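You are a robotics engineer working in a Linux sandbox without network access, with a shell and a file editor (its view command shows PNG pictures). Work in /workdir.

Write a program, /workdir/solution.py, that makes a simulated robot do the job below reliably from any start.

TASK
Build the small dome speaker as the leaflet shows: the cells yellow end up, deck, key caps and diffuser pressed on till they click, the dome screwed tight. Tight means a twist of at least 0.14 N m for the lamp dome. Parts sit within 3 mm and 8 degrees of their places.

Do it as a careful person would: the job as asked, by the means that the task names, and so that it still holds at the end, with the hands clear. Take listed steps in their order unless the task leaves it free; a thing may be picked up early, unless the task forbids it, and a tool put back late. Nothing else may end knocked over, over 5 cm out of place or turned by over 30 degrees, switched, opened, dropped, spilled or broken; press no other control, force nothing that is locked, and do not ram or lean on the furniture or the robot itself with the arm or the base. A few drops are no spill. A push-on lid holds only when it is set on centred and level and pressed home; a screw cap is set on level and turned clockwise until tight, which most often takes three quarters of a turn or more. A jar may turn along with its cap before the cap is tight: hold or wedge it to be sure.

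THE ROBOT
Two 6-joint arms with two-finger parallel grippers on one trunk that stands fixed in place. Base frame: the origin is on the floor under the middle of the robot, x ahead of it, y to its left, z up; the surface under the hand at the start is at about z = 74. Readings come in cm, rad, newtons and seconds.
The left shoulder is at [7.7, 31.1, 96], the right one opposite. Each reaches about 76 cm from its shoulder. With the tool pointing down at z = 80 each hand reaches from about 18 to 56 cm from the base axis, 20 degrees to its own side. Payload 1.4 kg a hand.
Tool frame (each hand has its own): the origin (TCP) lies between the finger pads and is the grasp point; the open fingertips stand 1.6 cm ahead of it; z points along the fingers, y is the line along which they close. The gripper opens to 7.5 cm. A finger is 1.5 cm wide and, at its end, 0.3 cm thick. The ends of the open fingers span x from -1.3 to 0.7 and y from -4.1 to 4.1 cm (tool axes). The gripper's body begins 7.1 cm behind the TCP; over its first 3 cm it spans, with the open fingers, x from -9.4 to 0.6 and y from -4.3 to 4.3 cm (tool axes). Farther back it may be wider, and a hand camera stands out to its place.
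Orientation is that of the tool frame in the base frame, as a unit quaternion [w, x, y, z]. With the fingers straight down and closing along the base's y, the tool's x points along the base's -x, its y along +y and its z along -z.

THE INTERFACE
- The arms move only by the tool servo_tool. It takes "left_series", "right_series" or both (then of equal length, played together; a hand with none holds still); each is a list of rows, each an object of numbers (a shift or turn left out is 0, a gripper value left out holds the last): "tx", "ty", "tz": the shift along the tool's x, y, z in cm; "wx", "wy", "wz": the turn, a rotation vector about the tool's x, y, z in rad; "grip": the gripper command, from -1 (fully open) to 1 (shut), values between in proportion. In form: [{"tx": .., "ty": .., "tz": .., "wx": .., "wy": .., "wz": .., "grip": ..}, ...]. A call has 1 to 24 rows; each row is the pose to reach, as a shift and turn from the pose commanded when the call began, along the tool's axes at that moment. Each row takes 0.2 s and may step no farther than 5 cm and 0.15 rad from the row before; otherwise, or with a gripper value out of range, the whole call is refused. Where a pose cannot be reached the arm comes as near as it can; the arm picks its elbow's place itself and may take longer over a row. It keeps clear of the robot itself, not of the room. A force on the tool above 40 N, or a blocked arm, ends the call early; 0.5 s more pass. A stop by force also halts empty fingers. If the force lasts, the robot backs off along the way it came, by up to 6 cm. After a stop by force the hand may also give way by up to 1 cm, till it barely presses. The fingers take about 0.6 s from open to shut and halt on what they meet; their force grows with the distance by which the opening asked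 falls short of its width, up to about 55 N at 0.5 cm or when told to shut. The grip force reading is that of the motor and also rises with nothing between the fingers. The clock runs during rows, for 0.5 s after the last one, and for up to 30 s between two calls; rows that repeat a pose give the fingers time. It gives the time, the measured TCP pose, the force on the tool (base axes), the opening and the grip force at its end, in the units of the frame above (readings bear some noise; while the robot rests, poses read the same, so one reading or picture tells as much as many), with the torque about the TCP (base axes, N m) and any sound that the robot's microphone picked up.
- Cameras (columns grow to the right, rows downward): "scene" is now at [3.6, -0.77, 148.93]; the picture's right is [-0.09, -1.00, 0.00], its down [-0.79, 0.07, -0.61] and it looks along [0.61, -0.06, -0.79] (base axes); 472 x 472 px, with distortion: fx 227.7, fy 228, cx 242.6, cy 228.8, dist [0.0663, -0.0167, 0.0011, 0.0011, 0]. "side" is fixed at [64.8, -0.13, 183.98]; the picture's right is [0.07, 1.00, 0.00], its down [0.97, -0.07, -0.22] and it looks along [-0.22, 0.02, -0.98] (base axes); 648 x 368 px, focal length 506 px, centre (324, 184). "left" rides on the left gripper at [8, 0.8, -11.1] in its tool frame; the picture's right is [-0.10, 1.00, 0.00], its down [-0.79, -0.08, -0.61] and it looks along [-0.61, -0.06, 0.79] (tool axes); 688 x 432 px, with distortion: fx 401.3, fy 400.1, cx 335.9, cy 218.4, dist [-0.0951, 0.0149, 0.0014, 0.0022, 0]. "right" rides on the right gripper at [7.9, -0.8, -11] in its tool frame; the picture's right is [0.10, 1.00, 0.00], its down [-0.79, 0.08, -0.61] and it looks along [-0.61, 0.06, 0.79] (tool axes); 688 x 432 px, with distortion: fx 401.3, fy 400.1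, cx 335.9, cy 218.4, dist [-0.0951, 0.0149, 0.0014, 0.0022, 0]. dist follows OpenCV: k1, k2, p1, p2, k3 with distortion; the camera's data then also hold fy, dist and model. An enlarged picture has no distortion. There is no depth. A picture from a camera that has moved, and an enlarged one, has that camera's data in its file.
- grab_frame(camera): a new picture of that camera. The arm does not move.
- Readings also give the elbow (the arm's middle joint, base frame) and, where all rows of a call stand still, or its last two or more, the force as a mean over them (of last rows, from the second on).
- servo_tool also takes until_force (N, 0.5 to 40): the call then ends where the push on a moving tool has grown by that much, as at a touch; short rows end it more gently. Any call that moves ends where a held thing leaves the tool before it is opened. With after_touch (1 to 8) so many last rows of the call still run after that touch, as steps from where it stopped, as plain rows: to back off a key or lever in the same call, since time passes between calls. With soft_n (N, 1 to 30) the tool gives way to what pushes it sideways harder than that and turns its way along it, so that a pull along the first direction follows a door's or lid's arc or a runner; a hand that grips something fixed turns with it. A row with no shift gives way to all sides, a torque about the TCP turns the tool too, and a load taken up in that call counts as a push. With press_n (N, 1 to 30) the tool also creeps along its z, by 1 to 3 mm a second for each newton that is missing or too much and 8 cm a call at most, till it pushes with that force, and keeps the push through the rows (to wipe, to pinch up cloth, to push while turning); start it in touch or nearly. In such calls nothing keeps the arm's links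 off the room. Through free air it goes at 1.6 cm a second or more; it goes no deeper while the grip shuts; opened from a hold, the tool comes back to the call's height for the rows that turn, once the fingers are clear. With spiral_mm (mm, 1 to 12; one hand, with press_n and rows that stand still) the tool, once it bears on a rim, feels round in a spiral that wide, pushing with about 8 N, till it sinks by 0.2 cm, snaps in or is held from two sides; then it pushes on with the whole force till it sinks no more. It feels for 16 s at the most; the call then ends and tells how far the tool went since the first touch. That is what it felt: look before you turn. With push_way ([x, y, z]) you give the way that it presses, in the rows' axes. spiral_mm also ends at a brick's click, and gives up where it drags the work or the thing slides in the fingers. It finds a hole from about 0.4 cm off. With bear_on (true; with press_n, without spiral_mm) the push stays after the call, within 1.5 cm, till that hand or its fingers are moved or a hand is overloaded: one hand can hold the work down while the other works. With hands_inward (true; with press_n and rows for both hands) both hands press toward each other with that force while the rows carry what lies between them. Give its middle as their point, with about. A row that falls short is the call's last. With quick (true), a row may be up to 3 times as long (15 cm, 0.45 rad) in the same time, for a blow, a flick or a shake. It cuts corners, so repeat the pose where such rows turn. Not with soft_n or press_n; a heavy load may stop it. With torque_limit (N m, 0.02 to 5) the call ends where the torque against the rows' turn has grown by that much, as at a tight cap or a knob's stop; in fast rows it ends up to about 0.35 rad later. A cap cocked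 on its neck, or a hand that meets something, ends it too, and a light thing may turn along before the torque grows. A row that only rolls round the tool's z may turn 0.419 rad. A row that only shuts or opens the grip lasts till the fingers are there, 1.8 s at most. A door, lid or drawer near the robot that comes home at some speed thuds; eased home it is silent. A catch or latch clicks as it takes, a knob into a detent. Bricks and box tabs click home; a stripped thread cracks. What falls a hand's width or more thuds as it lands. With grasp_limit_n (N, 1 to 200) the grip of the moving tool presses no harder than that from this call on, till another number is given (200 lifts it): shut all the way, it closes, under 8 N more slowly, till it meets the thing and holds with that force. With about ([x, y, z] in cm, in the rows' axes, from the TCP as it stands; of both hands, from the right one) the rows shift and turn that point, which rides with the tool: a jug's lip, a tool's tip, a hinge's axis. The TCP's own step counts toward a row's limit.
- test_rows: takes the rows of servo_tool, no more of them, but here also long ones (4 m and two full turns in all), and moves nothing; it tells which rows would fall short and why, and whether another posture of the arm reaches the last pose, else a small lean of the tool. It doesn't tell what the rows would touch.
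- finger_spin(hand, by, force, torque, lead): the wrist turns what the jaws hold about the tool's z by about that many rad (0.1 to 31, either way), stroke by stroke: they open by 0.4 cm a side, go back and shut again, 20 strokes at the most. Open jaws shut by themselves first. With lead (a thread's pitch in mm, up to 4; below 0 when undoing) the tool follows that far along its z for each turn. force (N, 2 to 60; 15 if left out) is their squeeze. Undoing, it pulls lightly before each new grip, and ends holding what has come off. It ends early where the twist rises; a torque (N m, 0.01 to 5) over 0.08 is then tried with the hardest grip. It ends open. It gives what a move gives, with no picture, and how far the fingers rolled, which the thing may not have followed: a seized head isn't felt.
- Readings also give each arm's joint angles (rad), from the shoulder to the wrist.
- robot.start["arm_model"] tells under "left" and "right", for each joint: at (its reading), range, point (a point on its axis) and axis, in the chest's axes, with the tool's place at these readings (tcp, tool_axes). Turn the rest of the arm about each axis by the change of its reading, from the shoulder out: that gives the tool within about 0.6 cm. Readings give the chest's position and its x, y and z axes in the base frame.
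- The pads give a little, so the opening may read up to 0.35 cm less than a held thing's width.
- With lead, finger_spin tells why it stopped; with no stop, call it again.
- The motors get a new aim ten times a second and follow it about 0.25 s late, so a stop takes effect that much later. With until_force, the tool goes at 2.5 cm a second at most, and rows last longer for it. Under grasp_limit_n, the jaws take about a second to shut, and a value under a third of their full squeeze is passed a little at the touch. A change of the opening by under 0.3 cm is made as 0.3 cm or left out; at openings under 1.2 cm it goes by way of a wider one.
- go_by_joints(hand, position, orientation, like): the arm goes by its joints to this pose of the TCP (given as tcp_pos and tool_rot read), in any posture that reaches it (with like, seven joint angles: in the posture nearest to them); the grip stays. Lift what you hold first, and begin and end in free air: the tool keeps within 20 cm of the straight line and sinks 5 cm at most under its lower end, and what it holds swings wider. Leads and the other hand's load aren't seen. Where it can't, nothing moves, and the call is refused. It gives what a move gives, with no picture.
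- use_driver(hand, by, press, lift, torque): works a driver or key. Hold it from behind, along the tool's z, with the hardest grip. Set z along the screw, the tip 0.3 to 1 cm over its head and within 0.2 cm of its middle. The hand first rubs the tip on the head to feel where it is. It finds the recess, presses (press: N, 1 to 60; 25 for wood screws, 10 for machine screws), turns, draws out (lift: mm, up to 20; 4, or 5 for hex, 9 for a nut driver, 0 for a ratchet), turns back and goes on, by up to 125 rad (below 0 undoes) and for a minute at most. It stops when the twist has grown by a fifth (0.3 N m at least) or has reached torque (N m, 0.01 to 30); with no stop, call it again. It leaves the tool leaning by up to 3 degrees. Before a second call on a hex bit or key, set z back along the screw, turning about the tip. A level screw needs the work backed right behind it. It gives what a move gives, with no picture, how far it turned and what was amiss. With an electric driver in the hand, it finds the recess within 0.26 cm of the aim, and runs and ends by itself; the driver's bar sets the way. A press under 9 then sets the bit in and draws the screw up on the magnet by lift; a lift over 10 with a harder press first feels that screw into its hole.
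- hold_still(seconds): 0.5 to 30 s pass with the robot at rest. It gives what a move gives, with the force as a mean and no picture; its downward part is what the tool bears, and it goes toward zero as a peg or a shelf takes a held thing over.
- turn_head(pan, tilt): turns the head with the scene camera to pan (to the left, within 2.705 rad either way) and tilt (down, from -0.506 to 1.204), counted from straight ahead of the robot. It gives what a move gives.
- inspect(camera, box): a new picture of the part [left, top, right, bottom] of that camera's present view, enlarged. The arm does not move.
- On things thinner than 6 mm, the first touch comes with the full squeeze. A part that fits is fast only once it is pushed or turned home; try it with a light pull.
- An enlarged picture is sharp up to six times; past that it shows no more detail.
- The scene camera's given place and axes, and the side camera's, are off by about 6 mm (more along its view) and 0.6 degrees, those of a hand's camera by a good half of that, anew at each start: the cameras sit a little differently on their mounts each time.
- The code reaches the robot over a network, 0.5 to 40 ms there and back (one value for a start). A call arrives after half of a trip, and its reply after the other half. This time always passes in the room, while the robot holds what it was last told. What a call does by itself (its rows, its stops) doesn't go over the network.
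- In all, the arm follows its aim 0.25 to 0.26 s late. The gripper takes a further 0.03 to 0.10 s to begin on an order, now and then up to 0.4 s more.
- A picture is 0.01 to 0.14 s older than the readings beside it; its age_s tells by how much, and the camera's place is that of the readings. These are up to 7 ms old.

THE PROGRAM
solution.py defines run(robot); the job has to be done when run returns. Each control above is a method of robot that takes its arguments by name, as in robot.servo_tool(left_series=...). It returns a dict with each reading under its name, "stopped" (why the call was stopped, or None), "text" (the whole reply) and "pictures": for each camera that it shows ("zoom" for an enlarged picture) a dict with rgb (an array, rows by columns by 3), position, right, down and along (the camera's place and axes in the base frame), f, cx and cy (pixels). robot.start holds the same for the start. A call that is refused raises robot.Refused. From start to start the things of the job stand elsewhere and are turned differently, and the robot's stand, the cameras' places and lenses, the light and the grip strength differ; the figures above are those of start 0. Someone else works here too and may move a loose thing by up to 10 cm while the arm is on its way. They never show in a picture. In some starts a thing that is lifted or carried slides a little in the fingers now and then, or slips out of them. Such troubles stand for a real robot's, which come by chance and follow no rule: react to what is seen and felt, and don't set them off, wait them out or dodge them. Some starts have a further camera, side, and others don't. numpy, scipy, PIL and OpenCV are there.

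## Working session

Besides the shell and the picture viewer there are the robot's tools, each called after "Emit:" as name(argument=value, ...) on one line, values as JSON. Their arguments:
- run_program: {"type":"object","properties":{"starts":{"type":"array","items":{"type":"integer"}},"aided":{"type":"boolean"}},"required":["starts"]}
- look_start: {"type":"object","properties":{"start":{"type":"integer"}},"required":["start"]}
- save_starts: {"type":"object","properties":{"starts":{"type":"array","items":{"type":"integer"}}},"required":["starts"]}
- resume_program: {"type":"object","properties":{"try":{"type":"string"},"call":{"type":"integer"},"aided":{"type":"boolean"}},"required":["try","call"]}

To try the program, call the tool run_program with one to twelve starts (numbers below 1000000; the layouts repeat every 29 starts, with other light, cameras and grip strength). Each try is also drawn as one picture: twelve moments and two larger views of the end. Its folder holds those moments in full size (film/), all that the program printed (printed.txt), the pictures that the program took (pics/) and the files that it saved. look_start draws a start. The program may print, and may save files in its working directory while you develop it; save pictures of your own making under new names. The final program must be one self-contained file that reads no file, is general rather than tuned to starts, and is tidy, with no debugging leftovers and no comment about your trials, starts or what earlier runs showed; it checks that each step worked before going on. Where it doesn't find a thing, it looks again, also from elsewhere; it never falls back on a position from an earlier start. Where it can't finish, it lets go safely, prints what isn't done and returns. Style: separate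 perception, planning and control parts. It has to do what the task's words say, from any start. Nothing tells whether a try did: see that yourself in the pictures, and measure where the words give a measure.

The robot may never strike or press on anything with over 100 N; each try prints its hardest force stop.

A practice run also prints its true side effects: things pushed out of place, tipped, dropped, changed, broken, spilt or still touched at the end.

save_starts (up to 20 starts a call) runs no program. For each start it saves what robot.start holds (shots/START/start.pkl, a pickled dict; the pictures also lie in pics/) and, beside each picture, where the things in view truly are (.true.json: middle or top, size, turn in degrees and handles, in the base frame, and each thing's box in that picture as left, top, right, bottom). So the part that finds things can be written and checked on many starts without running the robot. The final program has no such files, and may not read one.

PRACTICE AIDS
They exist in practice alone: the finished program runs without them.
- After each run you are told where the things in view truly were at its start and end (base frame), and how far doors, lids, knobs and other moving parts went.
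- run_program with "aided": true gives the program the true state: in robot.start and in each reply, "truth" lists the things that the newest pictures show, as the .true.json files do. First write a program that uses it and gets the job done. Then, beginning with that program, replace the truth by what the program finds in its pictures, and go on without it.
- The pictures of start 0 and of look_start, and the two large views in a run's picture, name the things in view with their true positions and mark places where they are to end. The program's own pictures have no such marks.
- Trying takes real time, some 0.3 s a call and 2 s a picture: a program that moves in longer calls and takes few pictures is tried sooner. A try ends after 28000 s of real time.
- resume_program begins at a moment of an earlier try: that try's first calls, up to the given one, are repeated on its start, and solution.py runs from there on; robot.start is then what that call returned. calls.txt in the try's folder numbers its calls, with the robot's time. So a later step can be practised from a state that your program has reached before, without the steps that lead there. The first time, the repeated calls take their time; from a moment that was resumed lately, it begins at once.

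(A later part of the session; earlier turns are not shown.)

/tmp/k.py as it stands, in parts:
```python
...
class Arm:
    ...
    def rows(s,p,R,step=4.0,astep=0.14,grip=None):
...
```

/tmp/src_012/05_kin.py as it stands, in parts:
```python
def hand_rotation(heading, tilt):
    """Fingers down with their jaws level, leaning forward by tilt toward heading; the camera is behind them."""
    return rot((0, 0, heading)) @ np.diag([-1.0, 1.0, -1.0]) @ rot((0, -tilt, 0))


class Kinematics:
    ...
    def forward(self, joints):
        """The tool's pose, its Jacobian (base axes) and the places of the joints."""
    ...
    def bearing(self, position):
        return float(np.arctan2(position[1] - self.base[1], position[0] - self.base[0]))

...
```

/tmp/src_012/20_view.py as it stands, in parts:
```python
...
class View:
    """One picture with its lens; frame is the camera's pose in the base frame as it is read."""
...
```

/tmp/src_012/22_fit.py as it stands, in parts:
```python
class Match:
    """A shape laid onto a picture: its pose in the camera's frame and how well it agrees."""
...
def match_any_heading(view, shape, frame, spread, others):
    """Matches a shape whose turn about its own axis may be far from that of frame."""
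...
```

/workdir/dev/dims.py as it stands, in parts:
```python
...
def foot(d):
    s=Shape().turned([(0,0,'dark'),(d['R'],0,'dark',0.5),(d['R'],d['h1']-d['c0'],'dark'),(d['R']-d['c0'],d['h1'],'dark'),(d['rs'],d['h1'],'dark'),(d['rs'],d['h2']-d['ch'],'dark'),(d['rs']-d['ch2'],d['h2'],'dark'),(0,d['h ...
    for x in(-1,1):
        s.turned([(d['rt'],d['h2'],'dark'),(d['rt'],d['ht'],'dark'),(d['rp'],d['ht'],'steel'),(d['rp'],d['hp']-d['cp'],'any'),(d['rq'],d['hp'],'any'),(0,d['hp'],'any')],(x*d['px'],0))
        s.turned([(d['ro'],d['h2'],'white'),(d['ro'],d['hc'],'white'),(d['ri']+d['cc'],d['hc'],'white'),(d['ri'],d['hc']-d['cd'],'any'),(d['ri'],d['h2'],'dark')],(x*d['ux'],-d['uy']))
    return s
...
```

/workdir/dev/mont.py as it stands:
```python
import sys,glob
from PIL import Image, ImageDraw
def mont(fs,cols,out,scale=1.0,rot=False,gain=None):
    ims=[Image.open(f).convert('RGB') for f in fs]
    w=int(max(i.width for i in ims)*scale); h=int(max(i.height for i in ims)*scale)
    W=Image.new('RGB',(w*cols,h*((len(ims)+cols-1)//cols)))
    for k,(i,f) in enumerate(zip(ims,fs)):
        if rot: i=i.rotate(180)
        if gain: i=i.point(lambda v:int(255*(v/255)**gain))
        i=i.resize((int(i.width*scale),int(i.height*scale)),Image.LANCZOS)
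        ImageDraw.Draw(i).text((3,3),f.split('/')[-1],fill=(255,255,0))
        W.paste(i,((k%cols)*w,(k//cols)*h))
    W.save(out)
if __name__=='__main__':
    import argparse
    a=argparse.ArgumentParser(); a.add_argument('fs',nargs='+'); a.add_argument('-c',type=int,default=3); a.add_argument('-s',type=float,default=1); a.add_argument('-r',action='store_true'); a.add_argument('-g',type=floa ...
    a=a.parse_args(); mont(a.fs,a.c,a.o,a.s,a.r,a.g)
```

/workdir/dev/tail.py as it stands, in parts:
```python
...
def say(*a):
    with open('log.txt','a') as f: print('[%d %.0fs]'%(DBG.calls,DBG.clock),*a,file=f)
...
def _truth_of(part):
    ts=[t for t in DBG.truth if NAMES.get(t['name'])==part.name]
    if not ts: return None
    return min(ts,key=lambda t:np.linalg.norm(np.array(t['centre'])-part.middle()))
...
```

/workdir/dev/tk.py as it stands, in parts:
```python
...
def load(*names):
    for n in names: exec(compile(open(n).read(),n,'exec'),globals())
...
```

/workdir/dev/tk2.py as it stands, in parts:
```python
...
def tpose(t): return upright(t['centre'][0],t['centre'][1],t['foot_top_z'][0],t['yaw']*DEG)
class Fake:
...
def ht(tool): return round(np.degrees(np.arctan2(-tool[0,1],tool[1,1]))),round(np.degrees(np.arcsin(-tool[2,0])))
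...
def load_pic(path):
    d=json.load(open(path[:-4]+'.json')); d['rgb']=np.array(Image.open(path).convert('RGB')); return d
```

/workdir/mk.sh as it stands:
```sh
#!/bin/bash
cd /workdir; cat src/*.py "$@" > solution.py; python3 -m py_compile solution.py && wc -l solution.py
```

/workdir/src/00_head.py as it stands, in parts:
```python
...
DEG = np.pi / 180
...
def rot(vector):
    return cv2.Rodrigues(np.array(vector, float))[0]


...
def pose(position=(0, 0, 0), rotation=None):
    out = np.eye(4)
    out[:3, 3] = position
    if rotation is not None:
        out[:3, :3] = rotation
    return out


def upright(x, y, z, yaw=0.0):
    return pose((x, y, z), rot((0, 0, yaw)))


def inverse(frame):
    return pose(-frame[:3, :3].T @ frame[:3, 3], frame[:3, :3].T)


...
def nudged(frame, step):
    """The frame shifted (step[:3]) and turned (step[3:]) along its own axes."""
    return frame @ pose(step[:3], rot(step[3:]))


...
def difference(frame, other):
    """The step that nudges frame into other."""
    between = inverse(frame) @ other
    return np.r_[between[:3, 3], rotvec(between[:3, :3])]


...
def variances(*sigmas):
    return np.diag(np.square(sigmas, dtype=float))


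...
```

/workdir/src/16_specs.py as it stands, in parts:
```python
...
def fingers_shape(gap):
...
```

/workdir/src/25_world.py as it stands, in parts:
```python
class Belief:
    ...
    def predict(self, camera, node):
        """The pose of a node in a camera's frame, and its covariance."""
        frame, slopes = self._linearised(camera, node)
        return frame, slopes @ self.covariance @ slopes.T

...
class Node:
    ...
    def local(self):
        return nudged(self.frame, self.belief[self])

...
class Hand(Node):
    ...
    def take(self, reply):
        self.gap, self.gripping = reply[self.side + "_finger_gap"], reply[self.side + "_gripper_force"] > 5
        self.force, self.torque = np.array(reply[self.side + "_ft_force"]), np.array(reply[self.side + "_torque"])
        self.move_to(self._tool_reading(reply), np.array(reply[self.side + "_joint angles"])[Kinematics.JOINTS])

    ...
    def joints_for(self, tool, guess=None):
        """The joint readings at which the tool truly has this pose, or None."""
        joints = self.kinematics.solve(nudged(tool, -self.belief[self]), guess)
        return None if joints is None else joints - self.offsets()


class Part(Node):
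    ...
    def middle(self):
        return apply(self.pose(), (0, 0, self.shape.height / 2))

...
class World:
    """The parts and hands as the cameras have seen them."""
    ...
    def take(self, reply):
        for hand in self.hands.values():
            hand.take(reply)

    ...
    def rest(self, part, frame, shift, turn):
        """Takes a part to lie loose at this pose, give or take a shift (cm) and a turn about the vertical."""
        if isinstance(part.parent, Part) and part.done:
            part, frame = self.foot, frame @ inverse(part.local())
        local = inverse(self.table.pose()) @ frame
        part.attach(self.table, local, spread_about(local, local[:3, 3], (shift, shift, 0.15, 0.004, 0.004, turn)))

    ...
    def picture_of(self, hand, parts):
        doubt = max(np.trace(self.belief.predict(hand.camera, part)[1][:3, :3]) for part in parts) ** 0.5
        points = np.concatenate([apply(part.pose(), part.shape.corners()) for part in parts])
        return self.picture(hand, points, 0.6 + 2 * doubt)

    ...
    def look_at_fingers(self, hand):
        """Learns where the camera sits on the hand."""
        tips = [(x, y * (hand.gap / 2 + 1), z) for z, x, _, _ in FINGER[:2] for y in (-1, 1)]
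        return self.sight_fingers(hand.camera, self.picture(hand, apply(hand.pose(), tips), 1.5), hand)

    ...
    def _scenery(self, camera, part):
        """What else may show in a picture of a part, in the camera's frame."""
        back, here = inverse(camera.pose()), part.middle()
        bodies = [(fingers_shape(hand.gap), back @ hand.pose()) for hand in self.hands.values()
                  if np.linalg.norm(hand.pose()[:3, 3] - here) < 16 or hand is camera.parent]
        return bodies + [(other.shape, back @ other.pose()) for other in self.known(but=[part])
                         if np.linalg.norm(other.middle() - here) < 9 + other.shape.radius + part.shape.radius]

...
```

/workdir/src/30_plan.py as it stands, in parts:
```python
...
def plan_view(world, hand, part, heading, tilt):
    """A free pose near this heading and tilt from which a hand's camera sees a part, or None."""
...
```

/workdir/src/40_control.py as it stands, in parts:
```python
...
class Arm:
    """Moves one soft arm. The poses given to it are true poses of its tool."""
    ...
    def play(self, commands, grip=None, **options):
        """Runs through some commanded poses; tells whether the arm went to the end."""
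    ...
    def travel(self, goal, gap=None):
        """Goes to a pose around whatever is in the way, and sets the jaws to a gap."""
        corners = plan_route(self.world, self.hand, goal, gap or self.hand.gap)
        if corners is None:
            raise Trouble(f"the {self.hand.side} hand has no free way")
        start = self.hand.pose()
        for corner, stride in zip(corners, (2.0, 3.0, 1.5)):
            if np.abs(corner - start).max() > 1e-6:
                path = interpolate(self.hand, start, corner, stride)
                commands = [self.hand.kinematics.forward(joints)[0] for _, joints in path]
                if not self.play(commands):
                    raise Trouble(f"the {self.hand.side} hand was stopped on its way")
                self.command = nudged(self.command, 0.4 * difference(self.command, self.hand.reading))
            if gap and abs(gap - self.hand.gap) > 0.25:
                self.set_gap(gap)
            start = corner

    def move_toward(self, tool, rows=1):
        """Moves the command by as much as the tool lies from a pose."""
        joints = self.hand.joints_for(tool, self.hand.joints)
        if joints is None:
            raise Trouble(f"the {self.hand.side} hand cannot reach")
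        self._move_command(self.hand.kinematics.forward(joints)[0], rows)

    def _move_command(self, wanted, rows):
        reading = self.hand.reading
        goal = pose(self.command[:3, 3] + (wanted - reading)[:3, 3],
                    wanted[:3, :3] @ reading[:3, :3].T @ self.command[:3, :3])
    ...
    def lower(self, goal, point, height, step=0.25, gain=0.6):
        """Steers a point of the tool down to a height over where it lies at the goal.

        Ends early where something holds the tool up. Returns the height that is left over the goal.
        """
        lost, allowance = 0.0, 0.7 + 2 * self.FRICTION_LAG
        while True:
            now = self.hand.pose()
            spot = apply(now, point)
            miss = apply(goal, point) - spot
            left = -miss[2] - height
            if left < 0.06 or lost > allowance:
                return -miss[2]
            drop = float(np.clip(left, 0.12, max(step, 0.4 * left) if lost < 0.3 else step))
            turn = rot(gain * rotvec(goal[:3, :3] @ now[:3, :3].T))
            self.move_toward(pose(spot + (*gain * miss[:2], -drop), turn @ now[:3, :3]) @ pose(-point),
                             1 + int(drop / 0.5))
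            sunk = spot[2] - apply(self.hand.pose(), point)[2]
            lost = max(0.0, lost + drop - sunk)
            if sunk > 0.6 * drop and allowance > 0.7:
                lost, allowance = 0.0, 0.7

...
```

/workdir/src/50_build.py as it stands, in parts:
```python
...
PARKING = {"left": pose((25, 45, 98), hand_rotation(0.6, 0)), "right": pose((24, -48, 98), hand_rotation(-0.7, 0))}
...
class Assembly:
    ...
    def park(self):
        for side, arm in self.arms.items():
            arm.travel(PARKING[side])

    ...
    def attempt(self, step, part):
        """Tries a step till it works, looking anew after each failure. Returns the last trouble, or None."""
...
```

```bash
cd /workdir/dev; sed -n 15,22p ../runs/013_start5/calls.txt; cat > t2.py <<'E'
from tk2 import *
st=pickle.load(open('/workdir/shots/5/start.pkl','rb')); W=World(Fake(st)); h=W.hands['left']
true=upright(58.7,3.0,74,27*DEG)
for n in ('019','021','035','037'):
    f='/workdir/runs/013_start5/pics/%s_zoom.png'%n
    if not os.path.exists(f): print('no',n); continue
    d=load_pic(f); v=View(d); tool=v.frame@inverse(h.camera.frame); print(n,{k:d[k] for k in d if k in('age_s','f','cx','cy')},ht(tool),tool[:3,3],h.joints_for(tool))
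    m=match_any_heading(v,W.foot.shape,inverse(v.frame)@true,variances(2,2,2,.08,.08,.08),())
    cam=true@inverse(m.frame); real=cam@inverse(h.camera.frame); dd=difference(tool,real); print('   score %.2f'%m.score,'true-read',(real-tool)[:3,3],dd[3:]/DEG)
    m=Match(v,fingers_shape(7.5),inverse(h.camera.frame),variances(.4,.4,.4,.01,.01,.01)); print('   fingers %.2f'%m.score,difference(inverse(h.camera.frame),m.frame)*[1,1,1,57,57,57])
E
python3 t2.py
```

```text
15 8.4 s inspect
16 28.0 s servo_tool
17 28.0 s inspect
18 32.2 s servo_tool
19 32.2 s inspect
20 33.9 s servo_tool
21 34.6 s servo_tool
22 38.5 s servo_tool
019 {'f': 504.7, 'cx': 345.2, 'cy': 298.4, 'age_s': 0.105} (-27, 35) [46.59  9.69 92.16] [ 0.46  0.34  1.73  0.46  1.57 -0.  ]
   score 0.65 true-read [-0.9  -0.4   0.81] [ 2.05 -4.98 -1.96]
   fingers 0.80 [-0.36 -0.09 -0.21 -0.15 -0.28 -0.06]
021 {'f': 756.1, 'cx': 335.5, 'cy': 416.0, 'age_s': 0.093} (-13, 16) [49.49  5.94 93.12] [0.53 0.93 0.65 1.31 1.71 0.27]
   score 0.67 true-read [-0.03 -1.07  1.88] [ 4.44 -7.53 -3.52]
   fingers 0.83 [-0.35 -0.08 -0.22  0.01 -0.21  0.18]
no 035
037 {'f': 771.4, 'cx': 327.7, 'cy': 442.6, 'age_s': 0.11} (-27, 31) [47.12  9.62 90.62] [ 0.48  0.42  1.66  0.52  1.61 -0.03]
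   score 0.67 true-read [-0.86 -0.38  0.62] [ 1.98 -4.52 -2.29]
   fingers 0.70 [-0.36 -0.09 -0.22 -0.16 -0.33 -0.11]
```

```bash
cd /workdir; cat > dev/exp_sag.py <<'E'

def _build(self):
    W=self.world; arm=self.arms['left']; h=arm.hand
    for a in self.arms.values(): W.look_at_fingers(a.hand)
    self.park()
    true=upright(58.7,3.0,74,27*DEG); mount=h.camera.local()
    p1=pose((46.5,9.6,92),hand_rotation(-27*DEG,35*DEG)); p2=pose((49.5,5.9,93.2),hand_rotation(-13*DEG,16*DEG))
    arm.travel(p1)
    for share in (0,.25,.5,.75,1,1,.75,.5,0,1):
        goal=nudged(p1,share*difference(p1,p2)); step=difference(arm.command,goal)
        arm.play([nudged(arm.command,step*(i+1)/6) for i in range(6)])
        for wait in (0,1):
            if wait: W.take(W.robot.hold_still(seconds=1.5))
            v=View(W.robot.grab_frame(camera='left')['pictures']['left'])
            m=match_any_heading(v,W.foot.shape,inverse(h.reading@pose((0,0,0),rot(np.array([3,-6,-2.5])*DEG))@mount)@true,variances(1.5,1.5,1.5,.05,.05,.05),())
            m=Match(v,W.foot.shape,m.frame,variances(.5,.5,.5,.05,.05,.05))
            real=true@inverse(m.frame)@inverse(mount)
            say(share,wait,h.joints,'sc %.2f'%m.score,(real-h.reading)[:3,3],difference(h.reading,real)[3:]/DEG)
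Assembly.build=_build
E
./mk.sh dev/tail.py dev/exp_sag.py
```

```text
2018 solution.py
```

Emit:
run_program(starts=[5], aided=true)

```text
start 5: the program ran to its end; ended at 56 s after 45 calls; force stops 0; side effects: none; picture: runs/014_start5/film.png
truly, at the start (base frame, cm): speaker foot middle [58.7, 3.0, 79.2], turned 27.0 degrees; battery cell middle [44.7, 22.7, 76.1], turned -90.0 degrees; battery cell middle [44.7, 17.2, 76.1], turned -90.0 degrees; circuit board middle [54.0, 23.2, 75.1], turned -65.0 degrees; spacer sleeve middle [44.7, 33.7, 75.2], turned -90.0 degrees; spacer sleeve middle [44.7, 28.2, 75.2], turned -90.0 degrees; speaker driver middle [54.0, 35.2, 75.4], turned -120.0 degrees; grille sleeve middle [54.0, -41.3, 78.9], turned -93.0 degrees; lamp deck middle [55.1, -26.9, 75.4], turned -58.0 degrees; light key cap middle [45.7, -26.3, 74.9], turned -93.0 degrees; light diffuser middle [44.7, -43.8, 76.3], turned -93.0 degrees; lamp dome middle [46.2, -34.1, 77.6], turned -93.0 degrees; right speaker tray middle [51.3, -33.1, 74.7], turned -93.0 degrees; left speaker tray middle [50.5, 27.7, 74.7], turned -90.0 degrees
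truly, at the end (base frame, cm): speaker foot middle [58.7, 3.0, 79.2], turned 27.0 degrees; battery cell middle [44.7, 22.7, 76.1], turned -90.0 degrees; battery cell middle [44.7, 17.2, 76.1], turned -90.0 degrees; circuit board middle [54.0, 23.2, 75.1], turned -65.0 degrees; spacer sleeve middle [44.7, 28.2, 75.2], turned -90.0 degrees; speaker driver middle [54.0, 35.2, 75.4], turned -120.0 degrees; grille sleeve middle [54.0, -41.3, 78.9], turned -93.0 degrees; lamp deck middle [55.1, -26.9, 75.4], turned -58.0 degrees; power key cap middle [45.9, -21.8, 74.9], turned -93.0 degrees; light key cap middle [45.7, -26.3, 74.9], turned -93.0 degrees; light diffuser middle [44.7, -43.8, 76.3], turned -93.0 degrees; lamp dome middle [46.2, -34.1, 77.6], turned -93.0 degrees; left speaker tray middle [50.5, 27.7, 74.7], turned -90.0 degrees; speaker leaflet middle [77.3, -4.1, 87.3], turned -90.0 degrees; right speaker tray middle [51.3, -33.1, 74.7], turned -93.0 degrees
```

```bash
cd /workdir; cut -c1-170 runs/014_start5/log.txt | tail -23
```

```text
[4 6s] travel r [ 24. -48.  98.] h-40 t-0 miss [0.05 0.18 0.05] gap 7.51
[5 9s] travel l [46.5  9.6 92. ] h-27 t35 miss [0.   0.33 0.3 ] gap 7.51
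[7 11s] 0 0 [ 0.46  0.34  1.74  0.45  1.57 -0.  ] sc 0.63 [-0.8  -0.58  1.23] [ 1.83 -5.11 -2.32]
[9 13s] 0 1 [ 0.46  0.34  1.74  0.45  1.56 -0.01] sc 0.63 [-0.81 -0.59  1.22] [ 1.75 -5.24 -2.44]
[11 15s] 0.25 0 [0.48 0.44 1.56 0.61 1.6  0.07] sc 0.60 [-0.75 -0.56  1.07] [ 2.37 -5.   -2.33]
[13 18s] 0.25 1 [0.48 0.44 1.56 0.61 1.6  0.07] sc 0.61 [-0.74 -0.55  1.08] [ 2.38 -4.96 -2.25]
[15 20s] 0.5 0 [0.49 0.56 1.34 0.79 1.62 0.13] sc 0.60 [-0.67 -0.73  0.87] [ 2.61 -4.72 -2.58]
[17 22s] 0.5 1 [0.49 0.56 1.34 0.79 1.62 0.13] sc 0.62 [-0.66 -0.69  0.83] [ 2.6  -4.78 -2.49]
[19 25s] 0.75 0 [0.5  0.69 1.09 1.   1.64 0.2 ] sc 0.63 [-0.57 -0.63  0.62] [ 3.07 -4.45 -2.74]
[21 27s] 0.75 1 [0.5  0.69 1.09 1.   1.64 0.2 ] sc 0.63 [-0.62 -0.63  0.61] [ 3.08 -4.53 -2.75]
[23 30s] 1 0 [0.51 0.9  0.69 1.27 1.65 0.27] sc 0.63 [-0.66 -0.64  0.54] [ 3.5  -4.67 -2.85]
[25 32s] 1 1 [0.51 0.9  0.69 1.27 1.64 0.27] sc 0.63 [-0.8  -0.6   0.35] [ 3.1  -4.41 -2.76]
[27 34s] 1 0 [0.51 0.9  0.69 1.27 1.65 0.27] sc 0.64 [-0.77 -0.6   0.36] [ 3.23 -4.31 -2.78]
[29 37s] 1 1 [0.51 0.9  0.69 1.27 1.65 0.27] sc 0.64 [-0.8  -0.61  0.32] [ 3.18 -4.36 -2.74]
[31 39s] 0.75 0 [0.5  0.72 1.06 1.01 1.64 0.21] sc 0.64 [-0.74 -0.81  0.51] [ 3.   -4.56 -2.56]
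[33 42s] 0.75 1 [0.5  0.71 1.07 1.01 1.64 0.21] sc 0.64 [-0.69 -0.78  0.56] [ 3.11 -4.52 -2.67]
[35 44s] 0.5 0 [0.5  0.57 1.33 0.8  1.63 0.14] sc 0.63 [-0.7  -0.84  0.76] [ 2.52 -4.47 -2.18]
[37 47s] 0.5 1 [0.5  0.57 1.33 0.81 1.63 0.14] sc 0.62 [-0.74 -0.83  0.81] [ 2.68 -4.8  -2.51]
[39 49s] 0 0 [ 0.47  0.35  1.74  0.45  1.58 -0.  ] sc 0.61 [-0.84 -0.72  1.17] [ 2.03 -5.09 -2.27]
[41 51s] 0 1 [ 0.47  0.35  1.74  0.45  1.58 -0.  ] sc 0.61 [-0.83 -0.71  1.21] [ 2.03 -5.01 -2.18]
[43 54s] 1 0 [0.51 0.91 0.68 1.3  1.65 0.27] sc 0.59 [ 0.38 -1.22  2.29] [ 4.38 -8.08 -3.13]
[45 56s] 1 1 [0.51 0.91 0.69 1.28 1.64 0.27] sc 0.63 [-0.79 -0.61  0.27] [ 3.18 -4.27 -3.06]
[45 56s] end; pictures 22 cpu 11 real 61
```

```bash
cd /workdir; for s in 0 1 2 6 7 8 9 10 11; do echo "== $s"; grep "OK2\| NO " runs/013_start$s/log.txt | sed 's/  sight//; s/ col [0-9.]*//; s/err.*//; s/  */ /g; s/\[\([0-9]*\) [0-9]*s\]/\1/' | cut -c1-110 | head -12; done
```

```text
== 0
138 p35 l cell NO sc 0.04 n 124 sur -1/-1 d [ 2.45 -0.09 0.19] [-0.1 0. -0. ] 
427 p101 r board NO sc 0.00 n 0 sur -1/-1 d [-0.46 0.21 0.06] [ 0. -0. 0.3] 
435 p103 r board NO sc 0.00 n 0 sur -1/-1 d [-0.59 0.4 0.03] [ 0. -0. 0.1] 
628 p145 r deck OK2 sc 0.71 n 240 sur 59/1 d [-0.14 -0.12 -0.09] [ 0.2 -0.1 0.2] 
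== 1
408 p100 l board NO sc 0.57 n 63 sur -1/-1 d [-0.04 -0. 0.08] [ 0.1 -0.1 0.4] 
437 p106 r board NO sc 0.75 n 14 sur -1/-1 d [-0.6 0.54 0.03] [ 0. 0. -0.1] 
445 p108 r board NO sc 0.61 n 16 sur -1/-1 d [-0.12 0. -0.06] [-0. 0.1 -0.6] 
== 2
297 p71 l foot NO sc 0.33 n 84 sur -1/-1 d [0.41 0.49 0.18] [-0.1 0.5 -5.2] 
306 p73 l foot NO sc 0.47 n 79 sur -1/-1 d [ 0.01 -0.01 0.17] [ 0.5 -0.2 0.1] 
322 p75 l foot NO sc -0.07 n 34 sur -1/-1 d [-3.49 -0.01 -0.04] [-0. -0.3 2. ] 
417 p97 r foot NO sc 0.60 n 69 sur -1/-1 d [ 0.04 -0.05 0.09] [-0. 0.3 -0.5] 
430 p100 l foot NO sc 0.50 n 62 sur -1/-1 d [-0.03 -0.03 -0. ] [-0.5 0.3 0.7] 
454 p105 r foot NO sc 0.00 n 0 sur -1/-1 d [0.03 0.23 0.01] [-0. 0. 0.] 
479 fingers p110 l r NO sc 0.23 n 15 sur -1 d [-0.05 -0.03 -0.04] [-0. 0. 0.1]
511 fingers p118 l r NO sc 0.58 n 109 sur 43 d [-0. 0.11 0.14] [-0.1 -0.1 0.5]
511 p118 l red key cap NO sc 0.54 n 26 sur -1/-1 d [ 0.1 -0.01 -0.13] [-2.1 -2.5 0.2] 
== 6
183 p47 l board NO sc 0.02 n 143 sur -1/-1/-1/-1 d [-0.6 -1.58 -0.05] [-0.1 -0. 0. ] 
320 p81 l foot NO sc 0.47 n 106 sur -1/-1 d [ 0.03 -0.06 0.21] [ 0.4 -0.2 -0.1] 
434 p105 r foot NO sc 0.65 n 66 sur -1/-1 d [-0.17 -0.18 0.06] [-0.2 0.2 -0.1] 
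434 p106 l grille OK2 sc 0.65 n 186 sur 49/0 d [-0.27 -0.18 0.01] [-1.2 0.9 -0.4] 
== 7
27 p15 r foot NO sc 0.61 n 348 sur 56 d [5.64 1.9 0.11] [ 0. -0. 0.2] 
39 p17 h foot NO sc 0.56 n 202 sur 54 d [5.56 1.88 0.03] [-0.2 0. -0.3] 
50 p27 l foot OK2 sc 0.65 n 377 sur 39/18 d [ 0.59 0.25 -0.37] [ 1.2 -0.2 0.2] 
71 p30 l foot NO sc 0.16 n 337 sur -1/-1 d [-0.49 1.01 -0.65] [6.7 3.2 2.4] 
78 p31 l foot NO sc 0.25 n 317 sur -1/-1 d [ 0.44 -0.65 0.26] [-1.1 -2.1 -3.5] 
94 p36 l cell OK2 sc 0.57 n 165 sur 58/2 d [-0.46 -0.01 -0.11] [-1. 0.8 -0.1] 
116 p39 l foot OK2 sc 0.65 n 432 sur 128/21 d [ 0.42 -1.37 0.28] [-1.6 -0.2 -1.1] 
116 p40 r foot OK2 sc 0.68 n 350 sur 41/5 d [-0.41 1.22 -0.31] [-0.2 -0.2 0.8] 
125 p41 l foot OK2 sc 0.65 n 436 sur 7 d [ 0.43 -0.92 0.13] [-0.7 -0.2 -0.6] 
125 p42 r foot OK2 sc 0.69 n 379 sur 50/3 d [-0.51 1.01 -0.21] [-0.1 -0.1 0.5] 
156 p48 l cell OK2 sc 0.60 n 159 sur 60/3 d [-0.35 -0.07 -0.26] [-0.4 1.1 -0.6] 
176 p51 l foot OK2 sc 0.62 n 399 sur 47/17 d [-0.4 0.09 -0.01] [-0.6 1.2 0.2] 
== 8
302 p71 l foot NO sc 0.18 n 73 sur -1/-1 d [ 1.12 -0.43 -0.06] [0.2 0.5 7. ] 
310 p73 l foot NO sc 0.14 n 52 sur -1/-1 d [-2.33 0.6 -0.05] [ 0.1 -0.2 2.7] 
328 p75 l foot OK2 sc 0.42 n 48 sur 21 d [-3.59 0.35 -0.04] [-0.2 -0.2 5. ] 
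328 p76 r foot NO sc 0.51 n 356 sur -1/-1 d [ 3.55 -0.64 0.02] [-0. 0.1 -4.9] 
328 p75 l board NO sc 0.06 n 155 sur -1/-1 d [ 2.41 -0.61 0.15] [ 0.7 -0.1 -4.4] 
328 p76 r board OK2 sc 0.57 n 150 sur 20 d [ 3.52 -0.53 -0.05] [ 0.1 0.1 -5. ] 
== 9
44 p17 r foot OK2 sc 0.69 n 303 sur 38/19 d [ 0.34 -0. 0.09] [-0.6 -0.2 3.2] 
92 p27 l foot OK2 sc 0.52 n 397 sur 3 d [ 0.93 -0.87 0.02] [ 0.2 -0.1 -0.4] 
92 p28 r cell OK2 sc 0.74 n 34 sur 36/2 d [ 0.23 -0.21 -0.02] [-0.7 1.5 -0.7] 
111 fingers p32 r l NO sc 0.17 n 104 sur -1 d [ 0.08 0.15 -0.11] [-0.3 0.3 0.7]
126 fingers p34 r l NO sc 0.50 n 117 sur 72 d [ 0.14 0.1 -0.39] [-0.8 0.3 -0.7]
149 p39 l foot OK2 sc 0.58 n 381 sur 3 d [-0.69 0.3 0.17] [ 0.3 -0. 0.1] 
149 p40 r foot OK2 sc 0.69 n 318 sur 54/4 d [ 0.64 -0.3 -0.1 ] [-0.5 0.2 -0. ] 
157 p41 l foot OK2 sc 0.58 n 386 sur 39/1 d [-0.63 0.1 0.1 ] [ 0.1 -0.1 -0.2] 
157 p42 r foot OK2 sc 0.69 n 334 sur 35/3 d [ 0.56 -0.08 -0.1 ] [-0.4 0.2 0.2] 
167 p43 l foot OK2 sc 0.58 n 276 sur 37/1 d [-0.45 0.19 0.06] [ 0.2 -0.2 -1.1] 
167 fingers p44 r l NO sc 0.22 n 63 sur -1 d [ 0.04 0.08 -0.1 ] [ 0.4 0.2 -0.2]
189 p48 l board OK2 sc 0.68 n 254 sur 9 d [-0.57 -2.23 0.09] [ 0. 0.2 -1.5] 
== 10
288 p71 l foot NO sc -0.02 n 35 sur -1/-1 d [-3.11 -0.55 -0.05] [-0.1 -0.2 -3.5] 
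298 p73 l foot NO sc 0.53 n 79 sur -1/-1 d [ 0.04 -0.04 0.17] [ 0.3 -0.1 0.1] 
405 p98 l foot NO sc 0.54 n 63 sur -1/-1 d [ 0.06 0.05 -0.08] [ 0.1 0.3 -1.4] 
424 p100 l foot NO sc 0.53 n 67 sur -1/-1 d [-0.04 0.02 0.06] [-0.1 0.1 0.4] 
475 p109 r foot NO sc 0.04 n 75 sur -1/-1 d [-1.59 -0.59 -0.07] [ 0.2 -0.1 5.5] 
== 11
26 p15 r foot NO sc 0.09 n 290 sur -1/-1 d [ 0.45 4.71 -0.41] [ 0.4 -0.3 -5.1] 
37 p18 h foot NO sc 0.54 n 234 sur 58 d [-0.38 6.1 -0. ] [ 0. 0.1 -0.4] 
358 p91 l driver OK2 sc 0.62 n 320 sur 45/2 d [0. 0.13 0.13] [-0.4 -0.1 0.3] 
```

```bash
cd /workdir; for s in 9 7; do echo "== $s"; grep "sight.* [lr] \|travel" runs/013_start$s/log.txt | head -24 | sed 's/  sight//; s/ col [0-9.]*//; s/  */ /g; s/\[\([0-9]*\) [0-9]*s\]/\1/; s/miss.*//; s/lean.*//' | cut -c1-130; done
```

```text
== 9
5 travel l [25. 45. 98.] h34 t-0 
6 travel r [ 24. -48. 98.] h-40 t-0 
16 travel r [ 45.67 -11.07 91.83] h25 t35 
17 p11 r foot OK sc 0.66 n 232 sur 6 d [ 2.04 1.46 -1.52] [-1. -3.7 -0.3] err [0.22 0.37 0.2 ] yaw 0.9 
18 travel r [ 53.12 -13.91 94.8 ] h60 t20 
19 p12 r foot OK sc 0.66 n 388 sur 12 d [-0.34 0.19 0.32] [ 0. -0.5 0.3] err [0.69 0.57 0.35] yaw 1.2 
21 travel r [49.01 -3.9 94.95] h-10 t20 
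22 p13 r foot OK sc 0.68 n 427 sur 27 d [ 0.4 -0.38 0.34] [ 0.6 -0. 0. ] err [0.51 0.54 0.38] yaw 0.9 
24 travel r [49.58 -9.56 94.98] h25 t20 
25 p14 r foot OK sc 0.66 n 381 sur 3 d [ 0.1 -0.03 0.2 ] [-0. 0.1 0. ] err [0.49 0.54 0.36] yaw 0.9 
26 travel r [54.64 -6.73 87.78] h10 t20 
27 p15 r foot OK sc 0.68 n 435 sur 4 d [ 0.11 -0. 0.08] [ 0.3 0.1 -0.3] err [0.41 0.52 0.44] yaw 0.8 
32 p16 r foot OK sc 0.64 n 395 sur 25 d [ 0. -0.17 0.14] [ 0.2 0.1 -0.1] err [0.54 0.65 0.2 ] yaw 0.5 
44 p17 r foot OK2 sc 0.69 n 303 sur 38/19 d [ 0.34 -0. 0.09] [-0.6 -0.2 3.2] err [0.47 0.89 0.22] yaw 0.4 
46 travel r [31.78 -3.41 85.82] h77 t20 
47 p18 r foot OK sc 0.69 n 303 sur 4 d [-0.02 0.03 0.03] [-0.6 0.4 0.1] err [1.02 0.15 0.38] yaw 0.2 
55 p19 r foot OK sc 0.69 n 419 sur 9 d [-0. -0.01 0.28] [-1.1 0.3 0.1] err [0.95 0.14 0.43] yaw 0.4 
57 travel r [ 23.11 -19.49 99.1 ] h65 t40 
59 travel l [23.56 9.82 92.07] h-49 t35 
60 p20 l foot OK sc 0.63 n 276 sur 19 d [ 1.08 -1.75 1.35] [ 1. -2.7 -1.5] err [0.68 0.37 0.46] yaw 1.0 
61 travel l [22.73 2.46 95.05] h-14 t20 
62 p21 l foot OK sc 0.67 n 406 sur 39/7 d [ 0.71 -0.36 -0.48] [ 0.5 -0.6 0.1] err [0.04 0.09 0.38] yaw 1.2 
63 travel l [30.42 9.28 94.98] h-85 t20 
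64 p22 l foot OK sc 0.62 n 416 sur 53/5 d [-0.59 1.2 -0.23] [ 0.4 -0.4 0. ] err [1.04 0.88 0.29] yaw 1.4 
== 7
5 travel l [25. 45. 98.] h34 t-0 
6 travel r [ 24. -48. 98.] h-40 t-0 
16 travel r [45.09 -9.04 91.89] h28 t35 
17 p11 r foot OK sc 0.63 n 254 sur 5 d [-1.07 -0.58 -0.8 ] [1.2 0.8 1.5] err [-0.01 1.13 0.22] yaw 1.2 
18 travel r [ 52.69 -11.46 94.81] h63 t20 
19 p12 r foot OK sc 0.67 n 389 sur 3 d [0.07 0.23 0.02] [0.1 0. 0.6] err [0.07 1.17 0.17] yaw 1.4 
21 travel r [47.71 -1.85 94.77] h-7 t20 
22 p13 r foot OK sc 0.65 n 375 sur 2 d [ 0.12 -0.02 0.07] [ 0.1 -0.3 0.1] err [0.08 1.18 0.16] yaw 1.4 
24 travel r [48.74 -7.43 94.76] h28 t20 
25 p14 r foot OK sc 0.65 n 379 sur 4 d [ 0.11 0.09 -0.04] [-0. -0.1 0.3] err [0.02 1.15 0.18] yaw 1.5 
26 travel r [55.72 -6.56 87.58] h69 t24 
27 p15 r foot NO sc 0.61 n 348 sur 56 d [5.64 1.9 0.11] [ 0. -0. 0.2] err [-0.28 -4.75 0.18] yaw 0.5 
30 travel l [25. 45. 98.] h34 t-0 
32 travel r [ 24. -48. 98.] h-40 t-0 
40 travel l [45.59 8.97 91.9 ] h-28 t35 
41 p23 l foot OK sc 0.66 n 244 sur 5 d [-2.16 -1.98 1.76] [-4. -0.1 -2.2] err [-0.22 1.12 0.27] yaw 0.4 
42 travel l [47.72 1.67 94.87] h7 t20 
43 p24 l foot OK sc 0.67 n 366 sur 58/30 d [-0.5 -1.03 0.94] [-1.5 0.9 -0.3] err [0.64 0.35 0.17] yaw -0.6 
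44 travel l [52.57 12.73 92.9 ] h-63 t30 
45 p25 l foot OK sc 0.67 n 368 sur 27 d [ 0.21 0.65 -0.38] [-0.4 -0.1 -0. ] err [0.05 0.61 0.33] yaw -1.0 
47 travel l [49.05 6.79 94.93] h-28 t20 
48 p26 l foot OK sc 0.69 n 399 sur 111/10 d [ 0.15 0.48 -0.36] [ 0.8 0.1 -0.1] err [-0.35 0.88 0.2 ] yaw -1.1 
49 travel l [57.56 5.59 87.59] h-2 t28 
50 p27 l foot OK2 sc 0.65 n 377 sur 39/18 d [ 0.59 0.25 -0.37] [ 1.2 -0.2 0.2] err [-0.38 1.29 0.13] yaw -0.4 
```

```bash
cd /workdir; python3 - <<'E'
def sub(path, old, new, count=1):
    s=open(path).read(); assert old in s, (path, old); open(path,'w').write(s.replace(old,new,count))
sub('src/40_control.py','''            start = corner

''','''            start = corner
        self.come_to_rest()

    def come_to_rest(self):
        """Waits till the arm stands still, since a picture is a little older than its readings."""
        for _ in range(4):
            before = self.hand.joints
            self.play([self.command])
            if np.abs(self.hand.joints - before).max() < 0.003:
                break

''')
sub('src/40_control.py','''            if left < 0.06 or lost > allowance:''','''            if left < 0.06 or lost > allowance and (self.hand.reading - self.command)[2, 3] > 0.8:''')
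E
cat > dev/exp_cal.py <<'E'

def _build(self):
    W=self.world
    for a in self.arms.values(): W.look_at_fingers(a.hand)
    self.attempt(self.bring_foot,self.foot); self.park(); rows=[]; rest=Arm.come_to_rest; Arm.come_to_rest=lambda s:None
    for arm in self.arms.values():
        h=arm.hand; mount=h.camera.local(); W.look_at_fingers(h); b=h.kinematics.bearing(self.foot.middle())
        for turn,tilt in ((0,35),(35,20),(-35,20),(0,10),(60,10),(30,40),(-30,40),(-70,15),(0,20),(20,0),(-20,0),(45,30),(-45,30),(0,45)):
            view=plan_view(W,h,self.foot,b+turn*DEG,tilt*DEG)
            if view is None: continue
            arm.travel(view)
            for wait in (0,1):
                if wait: rest(arm)
                v=W.picture_of(h,[self.foot]); fr=W.belief.predict(h.camera,self.foot)[0]
                m=Match(v,self.foot.shape,fr,variances(.7,.7,.7,.03,.03,.03),W._scenery(h.camera,self.foot)); m=Match(v,self.foot.shape,m.frame,variances(.3,.3,.3,.03,.03,.03),m.others)
                rows.append(dict(side=h.side,wait=wait,joints=h.joints.copy(),slack=h.slack,frame=m.frame,score=m.score,info=m.information,mount=mount,truth=_truth_of(self.foot),lag=difference(arm.command,h.reading)))
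        arm.travel(PARKING[h.side])
    pickle.dump(rows,open('cal.pkl','wb'))
Assembly.build=_build
E
./mk.sh dev/tail.py dev/exp_cal.py
```

```text
2027 solution.py
```

Emit:
run_program(starts=[7,9], aided=true)

```text
start 7: the program ran to its end; ended at 316 s after 263 calls; force stops 0; side effects: none; picture: runs/015_start7/film.png
truly, at the start (base frame, cm): speaker foot middle [57.0, -4.2, 79.2], turned 68.0 degrees; battery cell middle [44.7, 22.7, 76.1], turned -90.0 degrees; battery cell middle [44.7, 17.2, 76.1], turned -90.0 degrees; circuit board middle [54.0, 23.2, 75.1], turned -65.0 degrees; spacer sleeve middle [44.7, 33.7, 75.2], turned -90.0 degrees; spacer sleeve middle [44.7, 28.2, 75.2], turned -90.0 degrees; speaker driver middle [54.0, 35.2, 75.4], turned -120.0 degrees; grille sleeve middle [52.3, -37.2, 78.9], turned -92.0 degrees; lamp deck middle [53.0, -22.7, 75.4], turned -57.0 degrees; power key cap middle [43.7, -17.9, 74.9], turned -92.0 degrees; light key cap middle [43.5, -22.4, 74.9], turned -92.0 degrees; light diffuser middle [43.0, -39.9, 76.3], turned -92.0 degrees; lamp dome middle [44.3, -30.2, 77.6], turned -92.0 degrees; left speaker tray middle [50.5, 27.7, 74.7], turned -90.0 degrees; right speaker tray middle [49.3, -29.1, 74.7], turned -92.0 degrees
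truly, at the end (base frame, cm): speaker foot middle [32.1, -0.5, 79.2], turned -41.0 degrees; battery cell middle [44.7, 22.7, 76.1], turned -90.0 degrees; battery cell middle [44.7, 17.2, 76.1], turned -90.0 degrees; circuit board middle [54.0, 23.2, 75.1], turned -65.0 degrees; spacer sleeve middle [44.7, 33.7, 75.2], turned -90.0 degrees; spacer sleeve middle [44.7, 28.2, 75.2], turned -90.0 degrees; speaker driver middle [54.0, 35.2, 75.4], turned -120.0 degrees; grille sleeve middle [52.3, -37.2, 78.9], turned -92.0 degrees; lamp deck middle [53.0, -22.7, 75.4], turned -57.0 degrees; light key cap middle [43.5, -22.4, 74.9], turned -92.0 degrees; light diffuser middle [43.0, -39.9, 76.3], turned -92.0 degrees; lamp dome middle [44.3, -30.2, 77.6], turned -92.0 degrees; left speaker tray middle [50.5, 27.7, 74.7], turned -90.0 degrees; right speaker tray middle [49.3, -29.1, 74.7], turned -92.0 degrees
38 the right hand cannot reach

start 9: the program ran to its end; ended at 271 s after 223 calls; force stops 0; side effects: none; picture: runs/015_start9/film.png
truly, at the start (base frame, cm): speaker foot middle [57.6, -6.1, 79.2], turned -161.0 degrees; battery cell middle [44.7, 22.7, 76.1], turned -90.0 degrees; battery cell middle [44.7, 17.2, 76.1], turned -90.0 degrees; circuit board middle [54.0, 23.2, 75.1], turned -65.0 degrees; spacer sleeve middle [44.7, 33.7, 75.2], turned -90.0 degrees; spacer sleeve middle [44.7, 28.2, 75.2], turned -90.0 degrees; speaker driver middle [54.0, 35.2, 75.4], turned -120.0 degrees; grille sleeve middle [52.0, -41.0, 78.9], turned -95.0 degrees; lamp deck middle [53.7, -26.6, 75.4], turned -60.0 degrees; power key cap middle [44.7, -21.2, 74.9], turned -95.0 degrees; light key cap middle [44.2, -25.7, 74.9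], turned -95.0 degrees; light diffuser middle [42.6, -43.1, 76.3], turned -95.0 degrees; lamp dome middle [44.5, -33.5, 77.6], turned -95.0 degrees; left speaker tray middle [50.5, 27.7, 74.7], turned -90.0 degrees; right speaker tray middle [49.6, -32.8, 74.7], turned -95.0 degrees
truly, at the end (base frame, cm): speaker foot middle [30.9, -0.1, 79.2], turned -90.0 degrees; battery cell middle [44.7, 22.7, 76.1], turned -90.0 degrees; battery cell middle [44.7, 17.2, 76.1], turned -90.0 degrees; circuit board middle [54.0, 23.2, 75.1], turned -65.0 degrees; spacer sleeve middle [44.7, 33.7, 75.2], turned -90.0 degrees; spacer sleeve middle [44.7, 28.2, 75.2], turned -90.0 degrees; speaker driver middle [54.0, 35.2, 75.4], turned -120.0 degrees; grille sleeve middle [52.0, -41.0, 78.9], turned -95.0 degrees; lamp deck middle [53.7, -26.6, 75.4], turned -60.0 degrees; light key cap middle [44.2, -25.7, 74.9], turned -95.0 degrees; light diffuser middle [42.6, -43.1, 76.3], turned -95.0 degrees; lamp dome middle [44.5, -33.5, 77.6], turned -95.0 degrees; left speaker tray middle [50.5, 27.7, 74.7], turned -90.0 degrees; right speaker tray middle [49.6, -32.8, 74.7], turned -95.0 degrees
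```

```bash
cd /workdir/dev; cat > cal3.py <<'E'
from tk2 import *
from scipy.optimize import least_squares
for s in (7,9):
    rows=pickle.load(open(f'/workdir/runs/015_start{s}/cal.pkl','rb')); W=World(Fake(pickle.load(open(f'/workdir/shots/{s}/start.pkl','rb'))))
    for side,h in W.hands.items():
        R=[r for r in rows if r['side']==side]; K=h.kinematics
        def seen(r): return K.forward(r['joints'])[0]@r['mount']@r['frame']
        st=np.array([np.r_[(seen(a)-seen(b))[:3,3]] for a,b in zip(R[::2],R[1::2])]); print(s,side,'stale',np.linalg.norm(st,axis=1).round(2))
        R=R[1::2]; t=R[0]['truth']; f0=tpose(t)
        def res(x,play=True):
            out=[]
            for r in R:
                j=r['joints']+x[:6]; j[0]-=r['slack']*x[18]
                fr=nudged(K.forward(j)[0]@r['mount'],x[6:12])@r['frame']; d=difference(nudged(f0,x[12:18]),fr); out+=list(d[:3])+list(d[3:]*10)
            return np.r_[out,x[6:9]*.2,x[9:12]*10,x[12:15]*.5,x[15:17]*100,x[17]*3,x[:6]*.3]
        x=least_squares(res,np.zeros(19)).x; e=res(x)[:6*len(R)].reshape(-1,6)
        print('  offsets',x[:6]/DEG,'play %.4f'%x[18],'mount',x[6:12],'rms',e.std(0).round(3),'max',np.abs(e).max(0).round(2))
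E
python3 cal3.py; grep -B6 -A3 TROUBLE ../runs/015_start7/log.txt | cut -c1-170
```

```text
7 left stale [0.02 0.01 0.02 0.08 0.03 0.02 0.02 0.05 0.02 0.08 0.02 0.04 0.06 0.03]
  offsets [-2.22  0.14  0.88  3.    0.29  1.87] play 0.0001 mount [-0.17 -0.08 -0.03 -0.    0.    0.  ] rms [0.05 0.06 0.06 0.03 0.04 0.03] max [0.12 0.16 0.16 0.1  0.09 0.06]
7 right stale [0.01 0.03 0.04 0.02 0.04 0.02 0.03 0.06 0.01 0.09 0.09 0.02 0.01 0.03]
  offsets [ 0.71  0.09  0.23 -1.26  1.53  1.2 ] play 0.0016 mount [ 0.08 -0.07 -0.21 -0.   -0.   -0.  ] rms [0.04 0.03 0.05 0.04 0.03 0.03] max [0.1  0.05 0.1  0.09 0.1  0.05]
9 left stale [0.03 0.02 0.01 0.02 0.05 0.04 0.05 0.01 0.06 0.11 0.03 0.01 0.04 0.01]
  offsets [-0.88 -0.24  1.05  1.45  1.24  0.14] play 0.0017 mount [-0.24 -0.03  0.9   0.    0.    0.  ] rms [0.04 0.05 0.04 0.03 0.01 0.02] max [0.08 0.1  0.08 0.06 0.07 0.03]
9 right stale [0.02 0.04 0.01 0.05 0.05 0.02 0.01 0.03 0.02 0.03 0.02 0.03 0.04 0.02]
  offsets [ 2.15 -0.08  0.36 -3.84  1.44 -0.57] play 0.0012 mount [ 0.37  0.08  0.57  0.01 -0.01 -0.01] rms [0.04 0.03 0.06 0.03 0.03 0.01] max [0.07 0.09 0.12 0.09 0.06 0.03]
[28 40s] travel r [47.7  -1.86 94.77] h-7 t20 miss [-0.06 -0.06  0.17] gap 7.49
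[29 40s]   sight p13 r foot OK sc 0.65 n 369 col 0.70 sur 2 d [ 0.01 -0.11  0.03] [ 0.2 -0.2  0.1] err [0.13 1.2  0.13] yaw 1.5 lean 0.1/0
[33 46s] travel r [48.79 -7.41 94.73] h28 t20 miss [-0.03  0.14 -0.28] gap 1.74
[34 46s]   sight p14 r foot OK sc 0.64 n 379 col 0.90 sur 0 d [ 0.02 -0.02 -0.04] [ 0.1 -0.1  0.1] err [0.13 1.19 0.13] yaw 1.5 lean 0.1/0
[37 54s] travel r [55.82 -6.52 87.53] h70 t24 miss [0.22 0.13 0.83] gap 1.74
[38 54s]   sight p15 r foot OK sc 0.69 n 430 col 0.74 sur 3 d [0.11 0.06 0.01] [-0.  -0.1  0.2] err [0.2  1.19 0.05] yaw 1.8 lean 0.2/0
[38 54s] TROUBLE the right hand cannot reach
[42 57s] travel l [25. 45. 98.] h34 t-0 miss [ 0.01  0.05 -0.03] gap 7.49
[45 63s] travel r [ 24. -48.  98.] h-40 t-0 miss [ 0.39 -0.06 -0.4 ] gap 1.74
[52 63s]   sight p16 h board OK sc 0.85 n 97 col 0.71 sur 0 d [-0.    0.06 -0.08] [0.2 0.1 0.1] err [ 0.24  1.25 -0.31] yaw 0.3 lean 0.0/0
```

```bash
cd /workdir; for s in 0 1 2 3 4 5 6 7 8 9 10 11; do head -2 runs/013_start$s/log.txt | sed 's/^.*fingers p[12] [lr]//; s/  */ /g' | tr '\n' ' '; echo; done; python3 dev/mont.py -c 2 -o /tmp/m.png runs/013_start9/ov_0001_1.jpg runs/013_start9/ov_0002_2.jpg; grep "clamp" runs/013_start9/log.txt | awk '{print $NF}' | tr '\n' ' '
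```

```text
 l OK sc 0.66 n 202 sur 5 d [-0.14 -0.35 0.41] [ 0.2 -0.5 -0.1]  r OK sc 0.72 n 200 sur 8 d [-0.49 0.22 0.67] [ 0. 0. -0.2] 
 l OK sc 0.70 n 197 sur 2 d [-0.19 -0.11 -0.26] [-0. -0.3 0.2]  r OK sc 0.67 n 199 sur 2 d [-0.08 0.22 -0.1 ] [-0.3 -0.3 0.3] 
 l OK sc 0.67 n 200 sur 5 d [-0.15 0.36 -0.12] [ 0.3 -0.7 -0. ]  r OK sc 0.61 n 192 sur 6 d [-0.16 0.32 -0.57] [ 0. -0.7 0. ] 
 l OK sc 0.69 n 202 sur 1 d [-0.13 0.09 0.02] [-0.3 -0.3 0.2]  r OK sc 0.39 n 200 sur 1 d [-0.25 0.12 -0.09] [-0.3 0. 0. ] 
 l OK sc 0.72 n 199 sur 2 d [-0.24 -0.23 0.02] [-0. -0.4 -0.1]  r OK sc 0.67 n 199 sur 5 d [-0.39 0.36 0.32] [ 0.2 -0.2 0.2] 
 l OK sc 0.73 n 196 sur 2 d [-0.37 -0.09 -0.2 ] [-0.1 -0.4 0. ]  r OK sc 0.68 n 201 sur 1 d [ 0.05 0.16 -0.17] [ 0. 0. -0.3] 
 l OK sc 0.70 n 195 sur 4 d [-0.52 0.05 -0.03] [ 0.1 -0.5 0.2]  r OK sc 0.72 n 197 sur 5 d [-0.06 0.26 -0.35] [ 0.1 -0.6 -0.4] 
 l OK sc 0.63 n 208 sur 4 d [0.17 0.32 0.43] [-0. -0.1 -0.1]  r OK sc 0.62 n 203 sur 2 d [-0.05 0.07 0.35] [-0.1 -0.1 -0.1] 
 l OK sc 0.71 n 203 sur 4 d [ 0.39 -0.07 -0.45] [ 0.1 -0.2 0.1]  r OK sc 0.58 n 200 sur 2 d [-0.17 -0.01 -0.09] [-0.3 -0.4 0.2] 
 l OK sc 0.35 n 199 sur 3 d [-0.2 0.23 -0.24] [-0.7 0.4 -0.4]  r OK sc 0.42 n 202 sur 3 d [-0.11 0.29 0.22] [0.3 0.3 0.3] 
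 l OK sc 0.64 n 195 sur 9 d [ 0.16 0.11 -0.85] [-0.4 -0.1 -0.1]  r OK sc 0.69 n 198 sur 5 d [-0.44 0.17 0.19] [-0.3 -0.7 -0.2] 
 l OK sc 0.68 n 201 sur 1 d [-0.14 0.15 0.18] [-0. -0.2 -0.2]  r OK sc 0.71 n 201 sur 7 d [-0.53 -0.22 0.51] [ 0.2 -0.3 -0.2] 
0.53 1.67 1.67 1.88 1.18 1.18 3.27 0.27 4.79 1.06 1.06 2.05 5.47 5.47 5.47 5.47 5.47 
```

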